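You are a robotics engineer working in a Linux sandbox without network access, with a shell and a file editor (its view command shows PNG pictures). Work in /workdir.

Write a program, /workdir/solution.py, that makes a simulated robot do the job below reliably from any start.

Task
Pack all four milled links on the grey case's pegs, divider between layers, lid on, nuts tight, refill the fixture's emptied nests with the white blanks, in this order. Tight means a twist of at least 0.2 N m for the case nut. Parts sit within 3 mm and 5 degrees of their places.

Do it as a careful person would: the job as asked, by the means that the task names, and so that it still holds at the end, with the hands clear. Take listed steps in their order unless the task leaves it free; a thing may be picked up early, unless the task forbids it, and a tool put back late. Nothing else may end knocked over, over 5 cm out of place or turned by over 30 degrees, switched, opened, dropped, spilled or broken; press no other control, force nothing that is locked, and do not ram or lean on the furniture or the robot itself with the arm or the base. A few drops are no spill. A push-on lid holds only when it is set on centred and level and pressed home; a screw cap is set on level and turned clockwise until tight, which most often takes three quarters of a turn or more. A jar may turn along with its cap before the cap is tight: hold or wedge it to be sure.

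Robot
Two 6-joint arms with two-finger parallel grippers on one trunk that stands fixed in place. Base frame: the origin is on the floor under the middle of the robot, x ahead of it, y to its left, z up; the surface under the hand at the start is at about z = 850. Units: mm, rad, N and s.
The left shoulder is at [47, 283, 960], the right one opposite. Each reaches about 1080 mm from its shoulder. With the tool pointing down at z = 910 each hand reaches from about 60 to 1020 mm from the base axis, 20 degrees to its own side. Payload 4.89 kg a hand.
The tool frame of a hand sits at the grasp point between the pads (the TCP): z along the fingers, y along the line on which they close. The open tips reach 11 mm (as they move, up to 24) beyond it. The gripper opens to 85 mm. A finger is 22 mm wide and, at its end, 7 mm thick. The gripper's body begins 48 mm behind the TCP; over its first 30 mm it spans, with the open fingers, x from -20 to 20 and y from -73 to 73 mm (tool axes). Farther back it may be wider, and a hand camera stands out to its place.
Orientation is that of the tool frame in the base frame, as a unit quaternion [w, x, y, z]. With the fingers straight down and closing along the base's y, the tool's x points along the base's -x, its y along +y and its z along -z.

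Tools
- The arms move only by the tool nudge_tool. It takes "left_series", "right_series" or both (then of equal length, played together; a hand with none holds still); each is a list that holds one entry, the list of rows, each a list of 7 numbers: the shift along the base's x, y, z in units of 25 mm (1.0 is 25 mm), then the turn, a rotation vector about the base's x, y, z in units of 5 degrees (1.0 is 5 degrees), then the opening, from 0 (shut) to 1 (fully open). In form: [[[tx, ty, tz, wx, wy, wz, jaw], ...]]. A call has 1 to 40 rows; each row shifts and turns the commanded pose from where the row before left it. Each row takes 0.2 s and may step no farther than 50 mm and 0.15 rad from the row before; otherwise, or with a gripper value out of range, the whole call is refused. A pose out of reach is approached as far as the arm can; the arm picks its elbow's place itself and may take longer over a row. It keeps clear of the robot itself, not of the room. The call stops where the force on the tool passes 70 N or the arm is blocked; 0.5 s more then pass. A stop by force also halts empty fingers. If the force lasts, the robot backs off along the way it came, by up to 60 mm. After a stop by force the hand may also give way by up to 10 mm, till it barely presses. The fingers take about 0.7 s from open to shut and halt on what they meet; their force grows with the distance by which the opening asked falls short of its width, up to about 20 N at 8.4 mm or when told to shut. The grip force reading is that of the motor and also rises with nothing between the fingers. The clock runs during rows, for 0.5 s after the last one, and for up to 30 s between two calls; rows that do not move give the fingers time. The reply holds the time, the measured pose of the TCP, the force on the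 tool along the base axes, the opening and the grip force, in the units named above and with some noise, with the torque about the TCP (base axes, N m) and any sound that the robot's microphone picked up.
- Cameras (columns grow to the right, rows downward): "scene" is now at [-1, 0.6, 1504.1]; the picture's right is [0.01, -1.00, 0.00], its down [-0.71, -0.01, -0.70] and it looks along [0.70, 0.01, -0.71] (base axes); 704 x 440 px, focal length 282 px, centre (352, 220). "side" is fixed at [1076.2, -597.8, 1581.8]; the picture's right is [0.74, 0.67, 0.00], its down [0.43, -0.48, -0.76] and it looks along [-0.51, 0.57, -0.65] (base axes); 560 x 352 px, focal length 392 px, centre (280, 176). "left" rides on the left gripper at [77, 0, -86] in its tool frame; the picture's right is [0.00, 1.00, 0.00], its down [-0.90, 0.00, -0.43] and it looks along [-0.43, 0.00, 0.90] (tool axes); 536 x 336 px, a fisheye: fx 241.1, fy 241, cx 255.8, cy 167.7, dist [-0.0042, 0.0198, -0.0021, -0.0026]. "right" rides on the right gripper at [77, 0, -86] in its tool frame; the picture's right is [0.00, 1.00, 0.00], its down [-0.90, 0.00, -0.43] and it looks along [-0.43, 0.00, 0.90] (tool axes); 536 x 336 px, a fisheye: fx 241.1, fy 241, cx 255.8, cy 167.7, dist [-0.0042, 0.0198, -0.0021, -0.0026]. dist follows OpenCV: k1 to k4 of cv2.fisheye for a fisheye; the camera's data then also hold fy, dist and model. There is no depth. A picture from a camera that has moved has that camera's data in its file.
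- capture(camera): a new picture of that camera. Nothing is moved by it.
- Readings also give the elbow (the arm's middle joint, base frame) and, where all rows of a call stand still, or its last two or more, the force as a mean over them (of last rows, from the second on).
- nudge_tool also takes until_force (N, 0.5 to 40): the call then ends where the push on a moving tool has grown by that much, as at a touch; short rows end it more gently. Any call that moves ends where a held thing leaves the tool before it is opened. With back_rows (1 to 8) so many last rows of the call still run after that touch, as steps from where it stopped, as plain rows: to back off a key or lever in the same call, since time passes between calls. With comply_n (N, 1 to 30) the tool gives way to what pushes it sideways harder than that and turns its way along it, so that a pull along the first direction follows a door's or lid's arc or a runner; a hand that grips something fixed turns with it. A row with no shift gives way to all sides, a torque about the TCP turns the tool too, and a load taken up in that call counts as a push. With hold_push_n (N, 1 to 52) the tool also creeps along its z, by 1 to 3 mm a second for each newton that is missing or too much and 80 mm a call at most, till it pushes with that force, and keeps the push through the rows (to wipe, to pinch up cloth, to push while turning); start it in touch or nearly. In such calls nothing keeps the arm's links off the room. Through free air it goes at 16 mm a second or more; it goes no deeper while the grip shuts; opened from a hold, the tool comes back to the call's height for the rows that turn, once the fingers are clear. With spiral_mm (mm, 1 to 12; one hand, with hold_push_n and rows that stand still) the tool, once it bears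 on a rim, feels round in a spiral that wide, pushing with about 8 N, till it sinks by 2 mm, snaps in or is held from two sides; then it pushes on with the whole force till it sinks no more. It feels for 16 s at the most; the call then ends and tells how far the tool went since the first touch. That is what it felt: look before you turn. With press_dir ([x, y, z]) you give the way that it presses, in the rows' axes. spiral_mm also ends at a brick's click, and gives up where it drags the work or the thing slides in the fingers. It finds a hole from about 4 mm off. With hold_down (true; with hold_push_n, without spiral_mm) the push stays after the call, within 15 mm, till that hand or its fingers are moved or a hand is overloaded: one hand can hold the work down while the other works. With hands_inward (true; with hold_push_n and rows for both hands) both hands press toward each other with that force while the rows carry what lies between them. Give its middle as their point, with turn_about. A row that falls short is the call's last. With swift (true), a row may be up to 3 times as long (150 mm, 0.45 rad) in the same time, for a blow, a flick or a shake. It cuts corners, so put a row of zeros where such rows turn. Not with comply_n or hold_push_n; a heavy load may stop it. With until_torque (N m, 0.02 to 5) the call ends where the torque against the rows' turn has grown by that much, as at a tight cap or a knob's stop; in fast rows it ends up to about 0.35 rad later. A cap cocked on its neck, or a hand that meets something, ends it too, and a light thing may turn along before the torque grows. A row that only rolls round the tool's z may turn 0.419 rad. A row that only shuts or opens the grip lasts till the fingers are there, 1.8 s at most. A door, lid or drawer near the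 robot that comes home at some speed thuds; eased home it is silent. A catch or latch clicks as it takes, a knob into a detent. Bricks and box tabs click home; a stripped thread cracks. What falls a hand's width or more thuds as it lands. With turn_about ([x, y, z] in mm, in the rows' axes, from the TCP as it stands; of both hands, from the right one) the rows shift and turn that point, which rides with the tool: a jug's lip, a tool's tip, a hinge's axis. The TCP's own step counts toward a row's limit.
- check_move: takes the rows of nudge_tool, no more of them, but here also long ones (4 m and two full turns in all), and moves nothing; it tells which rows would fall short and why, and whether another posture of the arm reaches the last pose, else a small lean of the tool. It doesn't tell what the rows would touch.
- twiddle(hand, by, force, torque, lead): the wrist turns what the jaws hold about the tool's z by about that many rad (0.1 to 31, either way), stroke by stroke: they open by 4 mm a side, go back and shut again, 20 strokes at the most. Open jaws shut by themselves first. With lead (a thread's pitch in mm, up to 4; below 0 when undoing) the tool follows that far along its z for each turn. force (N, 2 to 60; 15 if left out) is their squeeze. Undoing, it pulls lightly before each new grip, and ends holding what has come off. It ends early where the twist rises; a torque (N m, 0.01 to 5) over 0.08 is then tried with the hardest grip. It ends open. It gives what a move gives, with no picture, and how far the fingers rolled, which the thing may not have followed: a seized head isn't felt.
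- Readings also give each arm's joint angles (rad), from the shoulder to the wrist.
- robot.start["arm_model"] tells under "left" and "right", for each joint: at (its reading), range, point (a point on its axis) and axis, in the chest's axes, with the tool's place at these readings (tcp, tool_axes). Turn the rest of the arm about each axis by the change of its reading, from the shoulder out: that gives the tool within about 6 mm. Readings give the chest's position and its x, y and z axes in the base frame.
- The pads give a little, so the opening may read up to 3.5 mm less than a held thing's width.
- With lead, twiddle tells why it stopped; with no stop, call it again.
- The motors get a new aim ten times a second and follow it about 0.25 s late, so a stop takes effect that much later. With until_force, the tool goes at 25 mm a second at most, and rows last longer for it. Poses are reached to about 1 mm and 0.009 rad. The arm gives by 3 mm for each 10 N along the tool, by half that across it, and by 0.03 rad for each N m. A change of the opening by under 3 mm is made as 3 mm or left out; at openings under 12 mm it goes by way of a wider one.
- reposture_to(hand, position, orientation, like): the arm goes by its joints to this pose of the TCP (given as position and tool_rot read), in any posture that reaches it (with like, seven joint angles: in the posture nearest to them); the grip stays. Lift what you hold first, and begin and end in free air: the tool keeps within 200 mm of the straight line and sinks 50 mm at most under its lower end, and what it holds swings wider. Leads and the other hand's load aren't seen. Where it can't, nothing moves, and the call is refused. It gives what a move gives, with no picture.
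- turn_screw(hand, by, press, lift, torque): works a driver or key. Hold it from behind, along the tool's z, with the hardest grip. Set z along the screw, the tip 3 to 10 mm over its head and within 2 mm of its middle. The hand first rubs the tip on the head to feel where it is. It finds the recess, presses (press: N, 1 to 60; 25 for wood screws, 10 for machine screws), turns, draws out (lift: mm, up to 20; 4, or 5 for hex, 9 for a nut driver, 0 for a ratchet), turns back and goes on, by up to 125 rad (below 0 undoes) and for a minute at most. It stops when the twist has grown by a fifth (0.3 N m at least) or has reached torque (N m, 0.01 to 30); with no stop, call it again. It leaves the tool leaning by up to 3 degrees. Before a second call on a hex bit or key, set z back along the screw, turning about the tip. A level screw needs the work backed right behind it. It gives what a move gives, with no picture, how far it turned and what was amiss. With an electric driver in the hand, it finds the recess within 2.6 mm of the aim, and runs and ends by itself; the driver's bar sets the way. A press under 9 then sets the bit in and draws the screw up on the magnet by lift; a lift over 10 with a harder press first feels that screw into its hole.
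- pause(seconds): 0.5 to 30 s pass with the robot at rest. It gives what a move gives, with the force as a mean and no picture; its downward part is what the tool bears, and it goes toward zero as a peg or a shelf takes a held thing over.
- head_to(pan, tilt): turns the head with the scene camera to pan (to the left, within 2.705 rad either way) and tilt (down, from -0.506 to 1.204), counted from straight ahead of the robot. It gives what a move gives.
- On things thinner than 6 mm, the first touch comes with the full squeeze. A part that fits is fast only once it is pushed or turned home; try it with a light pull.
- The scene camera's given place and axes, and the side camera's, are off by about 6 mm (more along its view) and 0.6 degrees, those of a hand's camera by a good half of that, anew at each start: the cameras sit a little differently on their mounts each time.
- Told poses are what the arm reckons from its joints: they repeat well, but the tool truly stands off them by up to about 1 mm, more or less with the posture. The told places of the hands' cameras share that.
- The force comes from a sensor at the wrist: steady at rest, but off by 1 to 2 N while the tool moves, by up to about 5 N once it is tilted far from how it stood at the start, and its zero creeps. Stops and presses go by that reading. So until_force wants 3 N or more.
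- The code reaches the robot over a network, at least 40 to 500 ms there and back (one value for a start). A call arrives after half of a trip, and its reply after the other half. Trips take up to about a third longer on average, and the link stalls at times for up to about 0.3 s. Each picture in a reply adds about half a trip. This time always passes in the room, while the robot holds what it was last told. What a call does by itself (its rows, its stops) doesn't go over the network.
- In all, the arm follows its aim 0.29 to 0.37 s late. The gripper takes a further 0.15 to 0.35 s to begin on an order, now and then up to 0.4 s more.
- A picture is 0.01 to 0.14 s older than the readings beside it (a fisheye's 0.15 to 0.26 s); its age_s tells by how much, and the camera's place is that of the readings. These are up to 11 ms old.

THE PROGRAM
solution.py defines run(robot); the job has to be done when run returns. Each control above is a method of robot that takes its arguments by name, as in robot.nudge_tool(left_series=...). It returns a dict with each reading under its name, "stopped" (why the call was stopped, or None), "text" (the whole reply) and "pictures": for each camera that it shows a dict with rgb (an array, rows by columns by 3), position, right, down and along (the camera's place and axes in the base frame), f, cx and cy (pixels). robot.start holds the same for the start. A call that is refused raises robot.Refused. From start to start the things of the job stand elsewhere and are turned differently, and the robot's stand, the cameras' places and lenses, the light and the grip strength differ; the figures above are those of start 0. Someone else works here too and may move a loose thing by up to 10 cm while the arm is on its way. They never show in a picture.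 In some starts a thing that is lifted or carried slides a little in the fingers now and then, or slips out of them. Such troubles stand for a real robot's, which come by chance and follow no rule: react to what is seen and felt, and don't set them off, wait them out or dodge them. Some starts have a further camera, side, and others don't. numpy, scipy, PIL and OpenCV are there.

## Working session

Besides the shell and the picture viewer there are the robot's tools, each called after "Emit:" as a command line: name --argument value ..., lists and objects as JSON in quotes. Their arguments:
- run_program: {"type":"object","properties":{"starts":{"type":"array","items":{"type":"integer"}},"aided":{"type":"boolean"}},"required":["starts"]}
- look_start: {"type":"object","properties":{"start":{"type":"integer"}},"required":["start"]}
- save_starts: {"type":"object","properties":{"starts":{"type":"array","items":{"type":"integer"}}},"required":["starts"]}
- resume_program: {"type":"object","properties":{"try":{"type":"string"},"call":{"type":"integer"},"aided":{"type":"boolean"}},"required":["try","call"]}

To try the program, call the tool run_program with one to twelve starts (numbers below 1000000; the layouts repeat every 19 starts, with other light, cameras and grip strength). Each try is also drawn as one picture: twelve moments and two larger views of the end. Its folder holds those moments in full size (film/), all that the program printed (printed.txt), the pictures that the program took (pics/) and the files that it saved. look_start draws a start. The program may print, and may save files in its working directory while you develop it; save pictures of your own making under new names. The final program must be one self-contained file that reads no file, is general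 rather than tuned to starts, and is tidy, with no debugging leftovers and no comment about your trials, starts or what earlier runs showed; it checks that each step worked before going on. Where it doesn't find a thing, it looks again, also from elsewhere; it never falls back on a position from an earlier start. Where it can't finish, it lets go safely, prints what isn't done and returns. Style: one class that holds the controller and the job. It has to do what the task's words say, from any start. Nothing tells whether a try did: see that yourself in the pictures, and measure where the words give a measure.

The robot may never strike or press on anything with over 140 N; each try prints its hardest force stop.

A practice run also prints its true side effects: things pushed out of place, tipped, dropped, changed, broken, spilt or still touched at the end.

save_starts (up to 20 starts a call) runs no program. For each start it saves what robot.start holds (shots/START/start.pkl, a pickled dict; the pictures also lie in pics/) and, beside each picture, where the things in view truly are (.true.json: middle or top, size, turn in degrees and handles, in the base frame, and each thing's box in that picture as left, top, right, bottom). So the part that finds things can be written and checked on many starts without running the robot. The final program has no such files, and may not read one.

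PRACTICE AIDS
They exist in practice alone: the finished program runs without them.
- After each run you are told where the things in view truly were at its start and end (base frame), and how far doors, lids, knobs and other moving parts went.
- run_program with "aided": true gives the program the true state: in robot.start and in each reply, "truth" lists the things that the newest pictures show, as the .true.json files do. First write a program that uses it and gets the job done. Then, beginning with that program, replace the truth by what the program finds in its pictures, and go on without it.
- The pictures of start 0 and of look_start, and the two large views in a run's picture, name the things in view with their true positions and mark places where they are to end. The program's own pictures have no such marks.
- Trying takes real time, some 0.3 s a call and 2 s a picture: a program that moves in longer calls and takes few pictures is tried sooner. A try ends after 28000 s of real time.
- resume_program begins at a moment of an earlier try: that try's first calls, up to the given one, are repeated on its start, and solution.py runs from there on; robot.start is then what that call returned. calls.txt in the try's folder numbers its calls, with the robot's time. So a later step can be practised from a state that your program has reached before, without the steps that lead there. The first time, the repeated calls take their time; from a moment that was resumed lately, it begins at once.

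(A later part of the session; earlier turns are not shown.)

Emit:
run_program --starts '[3,6,0,1,5,9,13,17]' --aided true

```text
start 3: the program ran to its end; ended at 866 s after 437 calls; force stops 0; side effects: none; picture: runs/041_start3/film.png
truly, at the start (base frame, mm): milled link middle [906.0, 1.0, 935.0], turned 0.0 degrees; milled link middle [906.0, 357.0, 935.0], turned 0.0 degrees; milled link middle [738.0, -450.0, 862.0], turned -2.0 degrees; milled link middle [806.0, -450.0, 862.0], turned 3.0 degrees; case divider middle [598.0, 36.0, 860.0], turned 101.0 degrees; case lid middle [593.0, -322.0, 861.0], turned 78.0 degrees; case nut middle [545.0, -111.0, 858.0], turned 10.0 degrees; case nut middle [592.0, -122.0, 858.0], turned -14.0 degrees; white blank middle [566.0, 149.0, 858.0], turned 88.0 degrees; white blank middle [584.0, 236.0, 858.0], turned 86.0 degrees; aluminium blank middle [738.0, -280.0, 862.0], turned 2.0 degrees; link case middle [755.0, -125.0, 879.0], turned 0.0 degrees; aluminium blank middle [806.0, -277.0, 862.0], turned -3.0 degrees; spindle guard middle [806.0, 548.0, 1343.0], turned to 0.0 degrees (shut 0.0, open 100.0); tray for blanks middle [845.0, -280.0, 861.0], turned 0.0 degrees
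truly, at the end (base frame, mm): milled link middle [786.0, -126.0, 881.0], turned -1.0 degrees; milled link middle [729.0, -126.0, 881.0], turned 179.0 degrees; milled link middle [786.0, -126.0, 862.0], turned 179.0 degrees; milled link middle [727.0, -125.0, 862.0], turned -1.0 degrees; case divider middle [757.0, -126.0, 880.0], turned -1.0 degrees; case lid middle [757.0, -126.0, 904.0], turned -1.0 degrees; case nut middle [675.0, -125.0, 905.0], turned 55.0 degrees; case nut middle [839.0, -127.0, 905.0], turned -116.0 degrees; white blank middle [905.0, 357.0, 935.0], turned 0.0 degrees; white blank middle [906.0, 1.0, 935.0], turned 180.0 degrees
truly, parts that move: spindle guard turns from 0 (shut) to 100 (open) degrees: 0 at the start, 0 to 0 on the way, 0 at the end; sliding jaw slides from -1 (shut) to 12 (open) mm: 0.1 at the start, 0.1 to 0.1 on the way, 0.1 at the end; near left ball plunger slides from 0 (shut) to 2 (open) mm: -0 at the start, -0 to -0 on the way, -0 at the end
Setback: the link slipped out of the fingers.
Setback: the nut slipped out of the fingers.
The job is done.

start 6: the program ran to its end; ended at 806 s after 387 calls; force stops 0; side effects: none; picture: runs/041_start6/film.png
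truly, at the start (base frame, mm): milled link middle [906.0, 151.0, 935.0], turned 0.0 degrees; milled link middle [906.0, 507.0, 935.0], turned 0.0 degrees; milled link middle [738.0, -300.0, 862.0], turned -2.0 degrees; milled link middle [806.0, -300.0, 862.0], turned 3.0 degrees; case divider middle [622.0, 182.0, 860.0], turned 90.0 degrees; case lid middle [613.0, -175.0, 861.0], turned 91.0 degrees; case nut middle [586.0, -34.0, 858.0], turned -4.0 degrees; case nut middle [608.0, 27.0, 858.0], turned -46.0 degrees; white blank middle [606.0, 302.0, 858.0], turned 106.0 degrees; white blank middle [598.0, 378.0, 858.0], turned 92.0 degrees; spindle guard middle [806.0, 698.0, 1343.0], turned to 0.0 degrees (shut 0.0, open 100.0); aluminium blank middle [738.0, -130.0, 862.0], turned 2.0 degrees; four-nest fixture middle [916.0, 335.0, 922.0], turned 0.0 degrees; link case middle [755.0, 25.0, 879.0], turned 0.0 degrees; aluminium blank middle [965.0, 507.0, 935.0], turned 0.0 degrees
truly, at the end (base frame, mm): milled link middle [785.0, 26.0, 881.0], turned 1.0 degrees; milled link middle [727.0, 25.0, 881.0], turned -179.0 degrees; milled link middle [783.0, 26.0, 862.0], turned 0.0 degrees; milled link middle [726.0, 26.0, 862.0], turned 1.0 degrees; case divider middle [756.0, 26.0, 880.0], turned -179.0 degrees; case lid middle [755.0, 26.0, 904.0], turned 1.0 degrees; case nut middle [837.0, 27.0, 905.0], turned 74.0 degrees; case nut middle [673.0, 25.0, 905.0], turned 31.0 degrees; white blank middle [906.0, 151.0, 935.0], turned 180.0 degrees; white blank middle [906.0, 507.0, 935.0], turned 0.0 degrees
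truly, parts that move: spindle guard turns from 0 (shut) to 100 (open) degrees: 0 at the start, 0 to 0 on the way, 0 at the end; vise screw turns from 0 (shut) to 1080 (open) degrees: 0 at the start, 0 to 0 on the way, 0 at the end; sliding jaw slides from -1 (shut) to 12 (open) mm: 0.1 at the start, 0.1 to 0.1 on the way, 0.1 at the end; near left ball plunger slides from 0 (shut) to 2 (open) mm: -0 at the start, -0 to 0.2 on the way, 0.1 at the end
Setback: the blank slipped out of the fingers.
The job is done.

start 0: the program ran to its end; ended at 937 s after 471 calls; force stops 0; side effects: none; picture: runs/041_start0/film.png
truly, at the start (base frame, mm): milled link middle [806.0, 101.0, 935.0], turned 0.0 degrees; milled link middle [806.0, 457.0, 935.0], turned 0.0 degrees; milled link middle [638.0, -350.0, 862.0], turned -2.0 degrees; milled link middle [706.0, -350.0, 862.0], turned 3.0 degrees; case divider middle [504.0, 128.0, 860.0], turned 97.0 degrees; case lid middle [446.0, -186.0, 861.0], turned -90.0 degrees; case nut middle [454.0, -60.0, 858.0], turned -12.0 degrees; case nut middle [521.0, 12.0, 858.0], turned -14.0 degrees; white blank middle [523.0, 254.0, 858.0], turned -67.0 degrees; white blank middle [458.0, 345.0, 858.0], turned 66.0 degrees; aluminium blank middle [638.0, -180.0, 862.0], turned 2.0 degrees; link case middle [655.0, -25.0, 879.0], turned 0.0 degrees; four-nest fixture middle [816.0, 285.0, 922.0], turned 0.0 degrees; aluminium blank middle [706.0, -177.0, 862.0], turned -3.0 degrees; tray for blanks middle [745.0, -180.0, 861.0], turned 0.0 degrees
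truly, at the end (base frame, mm): milled link middle [686.0, -25.0, 881.0], turned 1.0 degrees; milled link middle [629.0, -26.0, 881.0], turned -180.0 degrees; milled link middle [628.0, -26.0, 862.0], turned -180.0 degrees; milled link middle [686.0, -25.0, 862.0], turned 0.0 degrees; case divider middle [658.0, -25.0, 880.0], turned -179.0 degrees; case lid middle [658.0, -26.0, 904.0], turned -179.0 degrees; case nut middle [739.0, -25.0, 905.0], turned -39.0 degrees; case nut middle [575.0, -26.0, 905.0], turned 65.0 degrees; white blank middle [806.0, 457.0, 935.0], turned -180.0 degrees; white blank middle [806.0, 101.0, 935.0], turned -180.0 degrees
truly, parts that move: vise screw turns from 0 (shut) to 1080 (open) degrees: 0 at the start, 0 to 0 on the way, 0 at the end; sliding jaw slides from -1 (shut) to 12 (open) mm: 0.1 at the start, 0.1 to 0.1 on the way, 0.1 at the end; spindle guard turns from 0 (shut) to 100 (open) degrees: 0 at the start, 0 to 0 on the way, 0 at the end; near left ball plunger slides from 0 (shut) to 2 (open) mm: -0 at the start, -0 to -0 on the way, -0 at the end
Setback: the link slipped out of the fingers.
Setback: the link slipped out of the fingers.
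Setback: the link slipped out of the fingers.
Setback: the nut slipped out of the fingers.
The job is done.

start 1: the program ran to its end; ended at 1182 s after 505 calls; force stops 0; side effects: none; picture: runs/041_start1/film.png
truly, at the start (base frame, mm): milled link middle [856.0, 51.0, 935.0], turned 0.0 degrees; milled link middle [856.0, 407.0, 935.0], turned 0.0 degrees; milled link middle [688.0, -400.0, 862.0], turned -2.0 degrees; milled link middle [756.0, -400.0, 862.0], turned 3.0 degrees; case divider middle [545.0, 80.0, 860.0], turned 94.0 degrees; case lid middle [560.0, -295.0, 861.0], turned 89.0 degrees; case nut middle [554.0, -113.0, 858.0], turned -37.0 degrees; case nut middle [519.0, -40.0, 858.0], turned 146.0 degrees; white blank middle [555.0, 188.0, 858.0], turned 95.0 degrees; white blank middle [574.0, 301.0, 858.0], turned 63.0 degrees; four-nest fixture middle [866.0, 235.0, 922.0], turned 0.0 degrees; spindle guard middle [756.0, 598.0, 1343.0], turned to 0.0 degrees (shut 0.0, open 100.0); aluminium blank middle [915.0, 407.0, 935.0], turned 0.0 degrees; link case middle [705.0, -75.0, 879.0], turned 0.0 degrees; aluminium blank middle [688.0, -230.0, 862.0], turned 2.0 degrees
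truly, at the end (base frame, mm): milled link middle [736.0, -74.0, 881.0], turned 0.0 degrees; milled link middle [678.0, -74.0, 881.0], turned 180.0 degrees; milled link middle [735.0, -74.0, 862.0], turned 180.0 degrees; milled link middle [677.0, -74.0, 862.0], turned 0.0 degrees; case divider middle [707.0, -74.0, 880.0], turned 180.0 degrees; case lid middle [706.0, -74.0, 904.0], turned 0.0 degrees; case nut middle [624.0, -74.0, 905.0], turned -36.0 degrees; case nut middle [788.0, -74.0, 905.0], turned 45.0 degrees; white blank middle [856.0, 51.0, 935.0], turned 180.0 degrees; white blank middle [856.0, 407.0, 935.0], turned -180.0 degrees
truly, parts that move: spindle guard turns from 0 (shut) to 100 (open) degrees: 0 at the start, 0 to 0 on the way, 0 at the end; vise screw turns from 0 (shut) to 1080 (open) degrees: 0 at the start, 0 to 0 on the way, 0 at the end; sliding jaw slides from -1 (shut) to 12 (open) mm: 0.1 at the start, 0.1 to 0.1 on the way, 0.1 at the end; near left ball plunger slides from 0 (shut) to 2 (open) mm: -0 at the start, -0 to -0 on the way, -0 at the end; far left ball plunger slides from 0 (shut) to 2 (open) mm: -0 at the start, -0 to -0 on the way, -0 at the end; far right ball plunger slides from 0 (shut) to 2 (open) mm: 0.1 at the start, 0.1 to 0.1 on the way, 0.1 at the end
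Setback: the link slipped out of the fingers.
Setback: the nut slipped out of the fingers.
Setback: the nut slipped out of the fingers.
Setback: the blank slipped out of the fingers.
The job is done.

start 5: the program ran to its end; ended at 899 s after 392 calls; force stops 0; side effects: none; picture: runs/041_start5/film.png
truly, at the start (base frame, mm): milled link middle [856.0, 1.0, 935.0], turned 0.0 degrees; milled link middle [856.0, 357.0, 935.0], turned 0.0 degrees; milled link middle [688.0, -450.0, 862.0], turned -2.0 degrees; milled link middle [756.0, -450.0, 862.0], turned 3.0 degrees; case divider middle [572.0, 31.0, 860.0], turned -31.0 degrees; case lid middle [538.0, -311.0, 861.0], turned 95.0 degrees; case nut middle [523.0, -146.0, 858.0], turned 30.0 degrees; case nut middle [519.0, -86.0, 858.0], turned 6.0 degrees; white blank middle [550.0, 155.0, 858.0], turned 90.0 degrees; white blank middle [526.0, 265.0, 858.0], turned 74.0 degrees; aluminium blank middle [688.0, -280.0, 862.0], turned 2.0 degrees; link case middle [705.0, -125.0, 879.0], turned 0.0 degrees; aluminium blank middle [756.0, -277.0, 862.0], turned -3.0 degrees; spindle guard middle [756.0, 548.0, 1343.0], turned to 0.0 degrees (shut 0.0, open 100.0)
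truly, at the end (base frame, mm): milled link middle [736.0, -125.0, 881.0], turned -1.0 degrees; milled link middle [678.0, -126.0, 881.0], turned 180.0 degrees; milled link middle [677.0, -125.0, 862.0], turned 0.0 degrees; milled link middle [735.0, -125.0, 862.0], turned 0.0 degrees; case divider middle [707.0, -125.0, 880.0], turned 180.0 degrees; case lid middle [707.0, -125.0, 904.0], turned 180.0 degrees; case nut middle [624.0, -125.0, 905.0], turned 107.0 degrees; case nut middle [788.0, -126.0, 905.0], turned 179.0 degrees; white blank middle [856.0, 357.0, 935.0], turned 0.0 degrees; white blank middle [856.0, 1.0, 935.0], turned 180.0 degrees; aluminium blank middle [688.0, -280.0, 862.0], turned 2.0 degrees
truly, parts that move: spindle guard turns from 0 (shut) to 100 (open) degrees: 0 at the start, 0 to 0 on the way, 0 at the end; vise screw turns from 0 (shut) to 1080 (open) degrees: 0 at the start, 0 to 0 on the way, 0 at the end; sliding jaw slides from -1 (shut) to 12 (open) mm: 0.1 at the start, 0.1 to 0.1 on the way, 0.1 at the end; near left ball plunger slides from 0 (shut) to 2 (open) mm: -0 at the start, -0 to -0 on the way, -0 at the end
Setback: the lid slipped out of the fingers.
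Setback: the nut slipped out of the fingers.
The job is done.

start 9: the program ran to its end; ended at 783 s after 366 calls; force stops 0; side effects: none; picture: runs/041_start9/film.png
truly, at the start (base frame, mm): milled link middle [856.0, 51.0, 935.0], turned 0.0 degrees; milled link middle [856.0, 407.0, 935.0], turned 0.0 degrees; milled link middle [688.0, -400.0, 862.0], turned -2.0 degrees; milled link middle [756.0, -400.0, 862.0], turned 3.0 degrees; case divider middle [543.0, 70.0, 860.0], turned 84.0 degrees; case lid middle [497.0, -237.0, 861.0], turned 68.0 degrees; case nut middle [477.0, -46.0, 858.0], turned -17.0 degrees; case nut middle [530.0, -94.0, 858.0], turned 17.0 degrees; white blank middle [557.0, 202.0, 858.0], turned 93.0 degrees; white blank middle [520.0, 282.0, 858.0], turned 54.0 degrees; four-nest fixture middle [866.0, 235.0, 922.0], turned 0.0 degrees; link case middle [705.0, -75.0, 879.0], turned 0.0 degrees
truly, at the end (base frame, mm): milled link middle [736.0, -75.0, 881.0], turned 0.0 degrees; milled link middle [678.0, -76.0, 881.0], turned 180.0 degrees; milled link middle [677.0, -76.0, 862.0], turned 0.0 degrees; milled link middle [735.0, -75.0, 862.0], turned 0.0 degrees; case divider middle [707.0, -76.0, 880.0], turned 0.0 degrees; case lid middle [706.0, -76.0, 904.0], turned 0.0 degrees; case nut middle [788.0, -76.0, 905.0], turned -119.0 degrees; case nut middle [624.0, -76.0, 905.0], turned 94.0 degrees; white blank middle [856.0, 407.0, 935.0], turned 0.0 degrees; white blank middle [856.0, 51.0, 935.0], turned 180.0 degrees
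truly, parts that move: sliding jaw slides from -1 (shut) to 12 (open) mm: 0.1 at the start, 0.1 to 0.1 on the way, 0.1 at the end; spindle guard turns from 0 (shut) to 100 (open) degrees: 0 at the start, 0 to 0 on the way, 0 at the end; near left ball plunger slides from 0 (shut) to 2 (open) mm: -0 at the start, -0 to -0 on the way, -0 at the end
Setback: the link slipped out of the fingers.
The job is done.

start 13: the program ran to its end; ended at 898 s after 428 calls; force stops 0; side effects: none; picture: runs/041_start13/film.png
truly, at the start (base frame, mm): milled link middle [806.0, -49.0, 935.0], turned 0.0 degrees; milled link middle [806.0, 307.0, 935.0], turned 0.0 degrees; milled link middle [638.0, -500.0, 862.0], turned -2.0 degrees; milled link middle [706.0, -500.0, 862.0], turned 3.0 degrees; case divider middle [501.0, -24.0, 860.0], turned 84.0 degrees; case lid middle [479.0, -355.0, 861.0], turned 126.0 degrees; case nut middle [493.0, -190.0, 858.0], turned -23.0 degrees; case nut middle [517.0, -140.0, 858.0], turned -18.0 degrees; white blank middle [492.0, 98.0, 858.0], turned 106.0 degrees; white blank middle [493.0, 221.0, 858.0], turned 99.0 degrees; aluminium blank middle [638.0, -330.0, 862.0], turned 2.0 degrees; link case middle [655.0, -175.0, 879.0], turned 0.0 degrees; aluminium blank middle [706.0, -327.0, 862.0], turned -3.0 degrees; four-nest fixture middle [816.0, 135.0, 922.0], turned 0.0 degrees; tray for blanks middle [745.0, -330.0, 861.0], turned 0.0 degrees; aluminium blank middle [774.0, -330.0, 862.0], turned 1.0 degrees
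truly, at the end (base frame, mm): milled link middle [687.0, -175.0, 881.0], turned -1.0 degrees; milled link middle [628.0, -174.0, 881.0], turned 180.0 degrees; milled link middle [627.0, -175.0, 862.0], turned 0.0 degrees; milled link middle [686.0, -175.0, 862.0], turned 0.0 degrees; case divider middle [657.0, -175.0, 880.0], turned 180.0 degrees; case lid middle [657.0, -175.0, 904.0], turned 0.0 degrees; case nut middle [739.0, -175.0, 905.0], turned 151.0 degrees; case nut middle [575.0, -174.0, 905.0], turned -27.0 degrees; white blank middle [806.0, -49.0, 935.0], turned 180.0 degrees; white blank middle [806.0, 307.0, 935.0], turned 0.0 degrees; aluminium blank middle [638.0, -330.0, 862.0], turned 2.0 degrees; aluminium blank middle [706.0, -327.0, 862.0], turned -3.0 degrees
truly, parts that move: sliding jaw slides from -1 (shut) to 12 (open) mm: 0.1 at the start, 0.1 to 0.1 on the way, 0.1 at the end; spindle guard turns from 0 (shut) to 100 (open) degrees: 0 at the start, 0 to 0 on the way, 0 at the end; near left ball plunger slides from 0 (shut) to 2 (open) mm: -0 at the start, -0 to -0 on the way, -0 at the end
Setback: the divider slipped out of the fingers.
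Setback: the nut slipped out of the fingers.
Setback: the nut slipped out of the fingers.
The job is done.

start 17: the program ran to its end; ended at 1038 s after 530 calls; force stops 0; side effects: none; picture: runs/041_start17/film.png
truly, at the start (base frame, mm): milled link middle [856.0, 1.0, 935.0], turned 0.0 degrees; milled link middle [856.0, 357.0, 935.0], turned 0.0 degrees; milled link middle [688.0, -450.0, 862.0], turned -2.0 degrees; milled link middle [756.0, -450.0, 862.0], turned 3.0 degrees; case divider middle [564.0, 39.0, 860.0], turned 103.0 degrees; case lid middle [533.0, -311.0, 861.0], turned 100.0 degrees; case nut middle [486.0, -127.0, 858.0], turned 11.0 degrees; case nut middle [518.0, -76.0, 858.0], turned 36.0 degrees; white blank middle [513.0, 153.0, 858.0], turned -97.0 degrees; white blank middle [572.0, 247.0, 858.0], turned 85.0 degrees; aluminium blank middle [688.0, -280.0, 862.0], turned 2.0 degrees; four-nest fixture middle [866.0, 185.0, 922.0], turned 0.0 degrees; link case middle [705.0, -125.0, 879.0], turned 0.0 degrees
truly, at the end (base frame, mm): milled link middle [736.0, -126.0, 881.0], turned -1.0 degrees; milled link middle [679.0, -126.0, 881.0], turned 179.0 degrees; milled link middle [736.0, -127.0, 862.0], turned -1.0 degrees; milled link middle [678.0, -126.0, 862.0], turned 0.0 degrees; case divider middle [707.0, -126.0, 880.0], turned 179.0 degrees; case lid middle [707.0, -127.0, 904.0], turned -1.0 degrees; case nut middle [625.0, -125.0, 905.0], turned -57.0 degrees; case nut middle [789.0, -127.0, 905.0], turned -66.0 degrees; white blank middle [856.0, 1.0, 935.0], turned 0.0 degrees; white blank middle [856.0, 357.0, 935.0], turned 0.0 degrees; aluminium blank middle [688.0,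 -280.0, 862.0], turned 2.0 degrees
truly, parts that move: sliding jaw slides from -1 (shut) to 12 (open) mm: 0.1 at the start, 0.1 to 0.1 on the way, 0.1 at the end; spindle guard turns from 0 (shut) to 100 (open) degrees: 0 at the start, 0 to 0 on the way, 0 at the end; near left ball plunger slides from 0 (shut) to 2 (open) mm: -0 at the start, -0 to -0 on the way, -0 at the end; near right ball plunger slides from 0 (shut) to 2 (open) mm: 0.1 at the start, 0.1 to 0.1 on the way, 0.1 at the end
Setback: the link slipped out of the fingers.
Setback: the link slipped out of the fingers.
Setback: the divider slipped out of the fingers.
Setback: the link slipped out of the fingers.
Setback: the nut slipped out of the fingers.
Setback: the nut slipped out of the fingers.
Setback: the blank slipped out of the fingers.
The job is done.
```

```bash
cd /workdir && python3 - <<'E'
import glob,re,numpy as np
R=[]
for f in sorted(glob.glob('runs/02[4-9]_*/log.txt')+glob.glob('runs/0[34]*/log.txt')):
    pic=0
    for l in open(f):
        m=re.match(r'\s+picture (\d+)',l)
        if m: pic=int(m[1])
        m=re.match(r'  placed <blank .* sup (\S+) hol \S+ seen (\S+) dbt \S+> \[(.*)\]',l)
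        if m: R.append((float(m[1]),float(m[2]),f[5:-8],pic,m[3]))
s=np.array([r[0] for r in R]); print(len(R),np.percentile(s,[0,2,5,10,25,50]).round(2),(s<0.8).sum())
for r in sorted(R)[:16]: print(r)
E
```

```text
101 [0.67 0.69 0.71 0.74 0.79 0.86] 31
(0.67, 1.0, '027_start122', 61, '-0.01  0.37 -0.34 -0.06  0.77 -0.18')
(0.68, 1.0, '026_start110', 57, ' 0.03 -0.15 -0.25  0.01 -0.9   0.21')
(0.69, 1.0, '034_start10', 124, '-0.08 -0.   -1.57 -0.2  -1.32 -0.23')
(0.7, 1.0, '027_start129', 60, ' 0.12  0.08 -0.48  0.24 -0.86 -0.42')
(0.71, 1.0, '024_start101', 59, ' 0.05 -0.38 -0.7   0.25 -1.79 -0.47')
(0.71, 1.0, '027_start129', 64, '-0.05  0.35 -0.42 -0.13  0.64 -0.14')
(0.73, 1.0, '026_start108', 57, ' 0.19 -0.04 -0.92 -0.22 -1.63 -0.11')
(0.73, 1.0, '034_start10', 133, ' 0.22  0.35  0.    0.31 -0.27  0.09')
(0.74, 1.0, '026_start111', 61, ' 0.16  0.68  0.51 -0.01  0.41  0.05')
(0.74, 1.0, '027_start118', 58, '-0.    0.08 -0.61  0.66 -1.76  0.17')
(0.74, 1.0, '033_start12', 106, '-0.09 -0.01 -0.12  0.09 -1.93 -0.1 ')
(0.75, 1.0, '024_start101', 68, ' 0.17 -0.31 -0.13 -0.77  1.05  0.17')
(0.75, 1.0, '024_start103', 59, ' 0.06  0.57 -0.48 -0.03  0.6  -0.19')
(0.75, 1.0, '024_start105', 55, ' 0.25 -0.15 -0.73 -0.3  -1.48  0.03')
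(0.75, 1.0, '041_start6', 64, '-0.72  0.41 -3.01  0.19 -0.08  0.02')
(0.76, 1.0, '024_start102', 59, ' 0.35 -0.01 -0.43 -0.85 -2.06 -0.19')
```

```bash
cd /workdir && grep -H "placed <blank" runs/0[01]*/log.txt runs/02[0-3]*/log.txt 2>/dev/null | sed -E 's/runs.([^/]+).*sup (\S+) .*\[(.*)\]/\2 \1 \3/' | sort | head -8; grep -c "placed <blank" runs/0[01]*/log.txt runs/02[0-3]*/log.txt 2>/dev/null | awk -F: '{s+=$2} END{print s}'; grep -H "blank does not sit" runs/*/log.txt | cut -c1-150 | head
```

```text
0.68 014_start20  0.01 -0.09 -0.44  0.32  0.13 -0.07
0.69 016_start53  0.05  0.06 -0.55  0.51 -1.76 -0.33
0.69 019_start51  0.11 -0.21 -0.3   0.14  0.27  0.26
0.70 012_start1  0.06  0.5   0.1   0.14 -1.21 -0.04
0.70 019_start51  0.07  0.01 -0.39 -0.38 -1.94 -0.16
0.71 016_start51  0.2   0.15 -0.26 -0.25  0.67 -0.06
0.73 012_start21  0.1  -0.01 -0.13  0.21 -1.79 -0.48
0.73 014_start20  0.1  -0.08 -0.72 -0.53 -1.9  -0.23
57
runs/012_start3/log.txt:!!!!! SETBACK the blank does not sit in its place call 621 (905.8 0.7 926.8 y89.86 t0.07)
```

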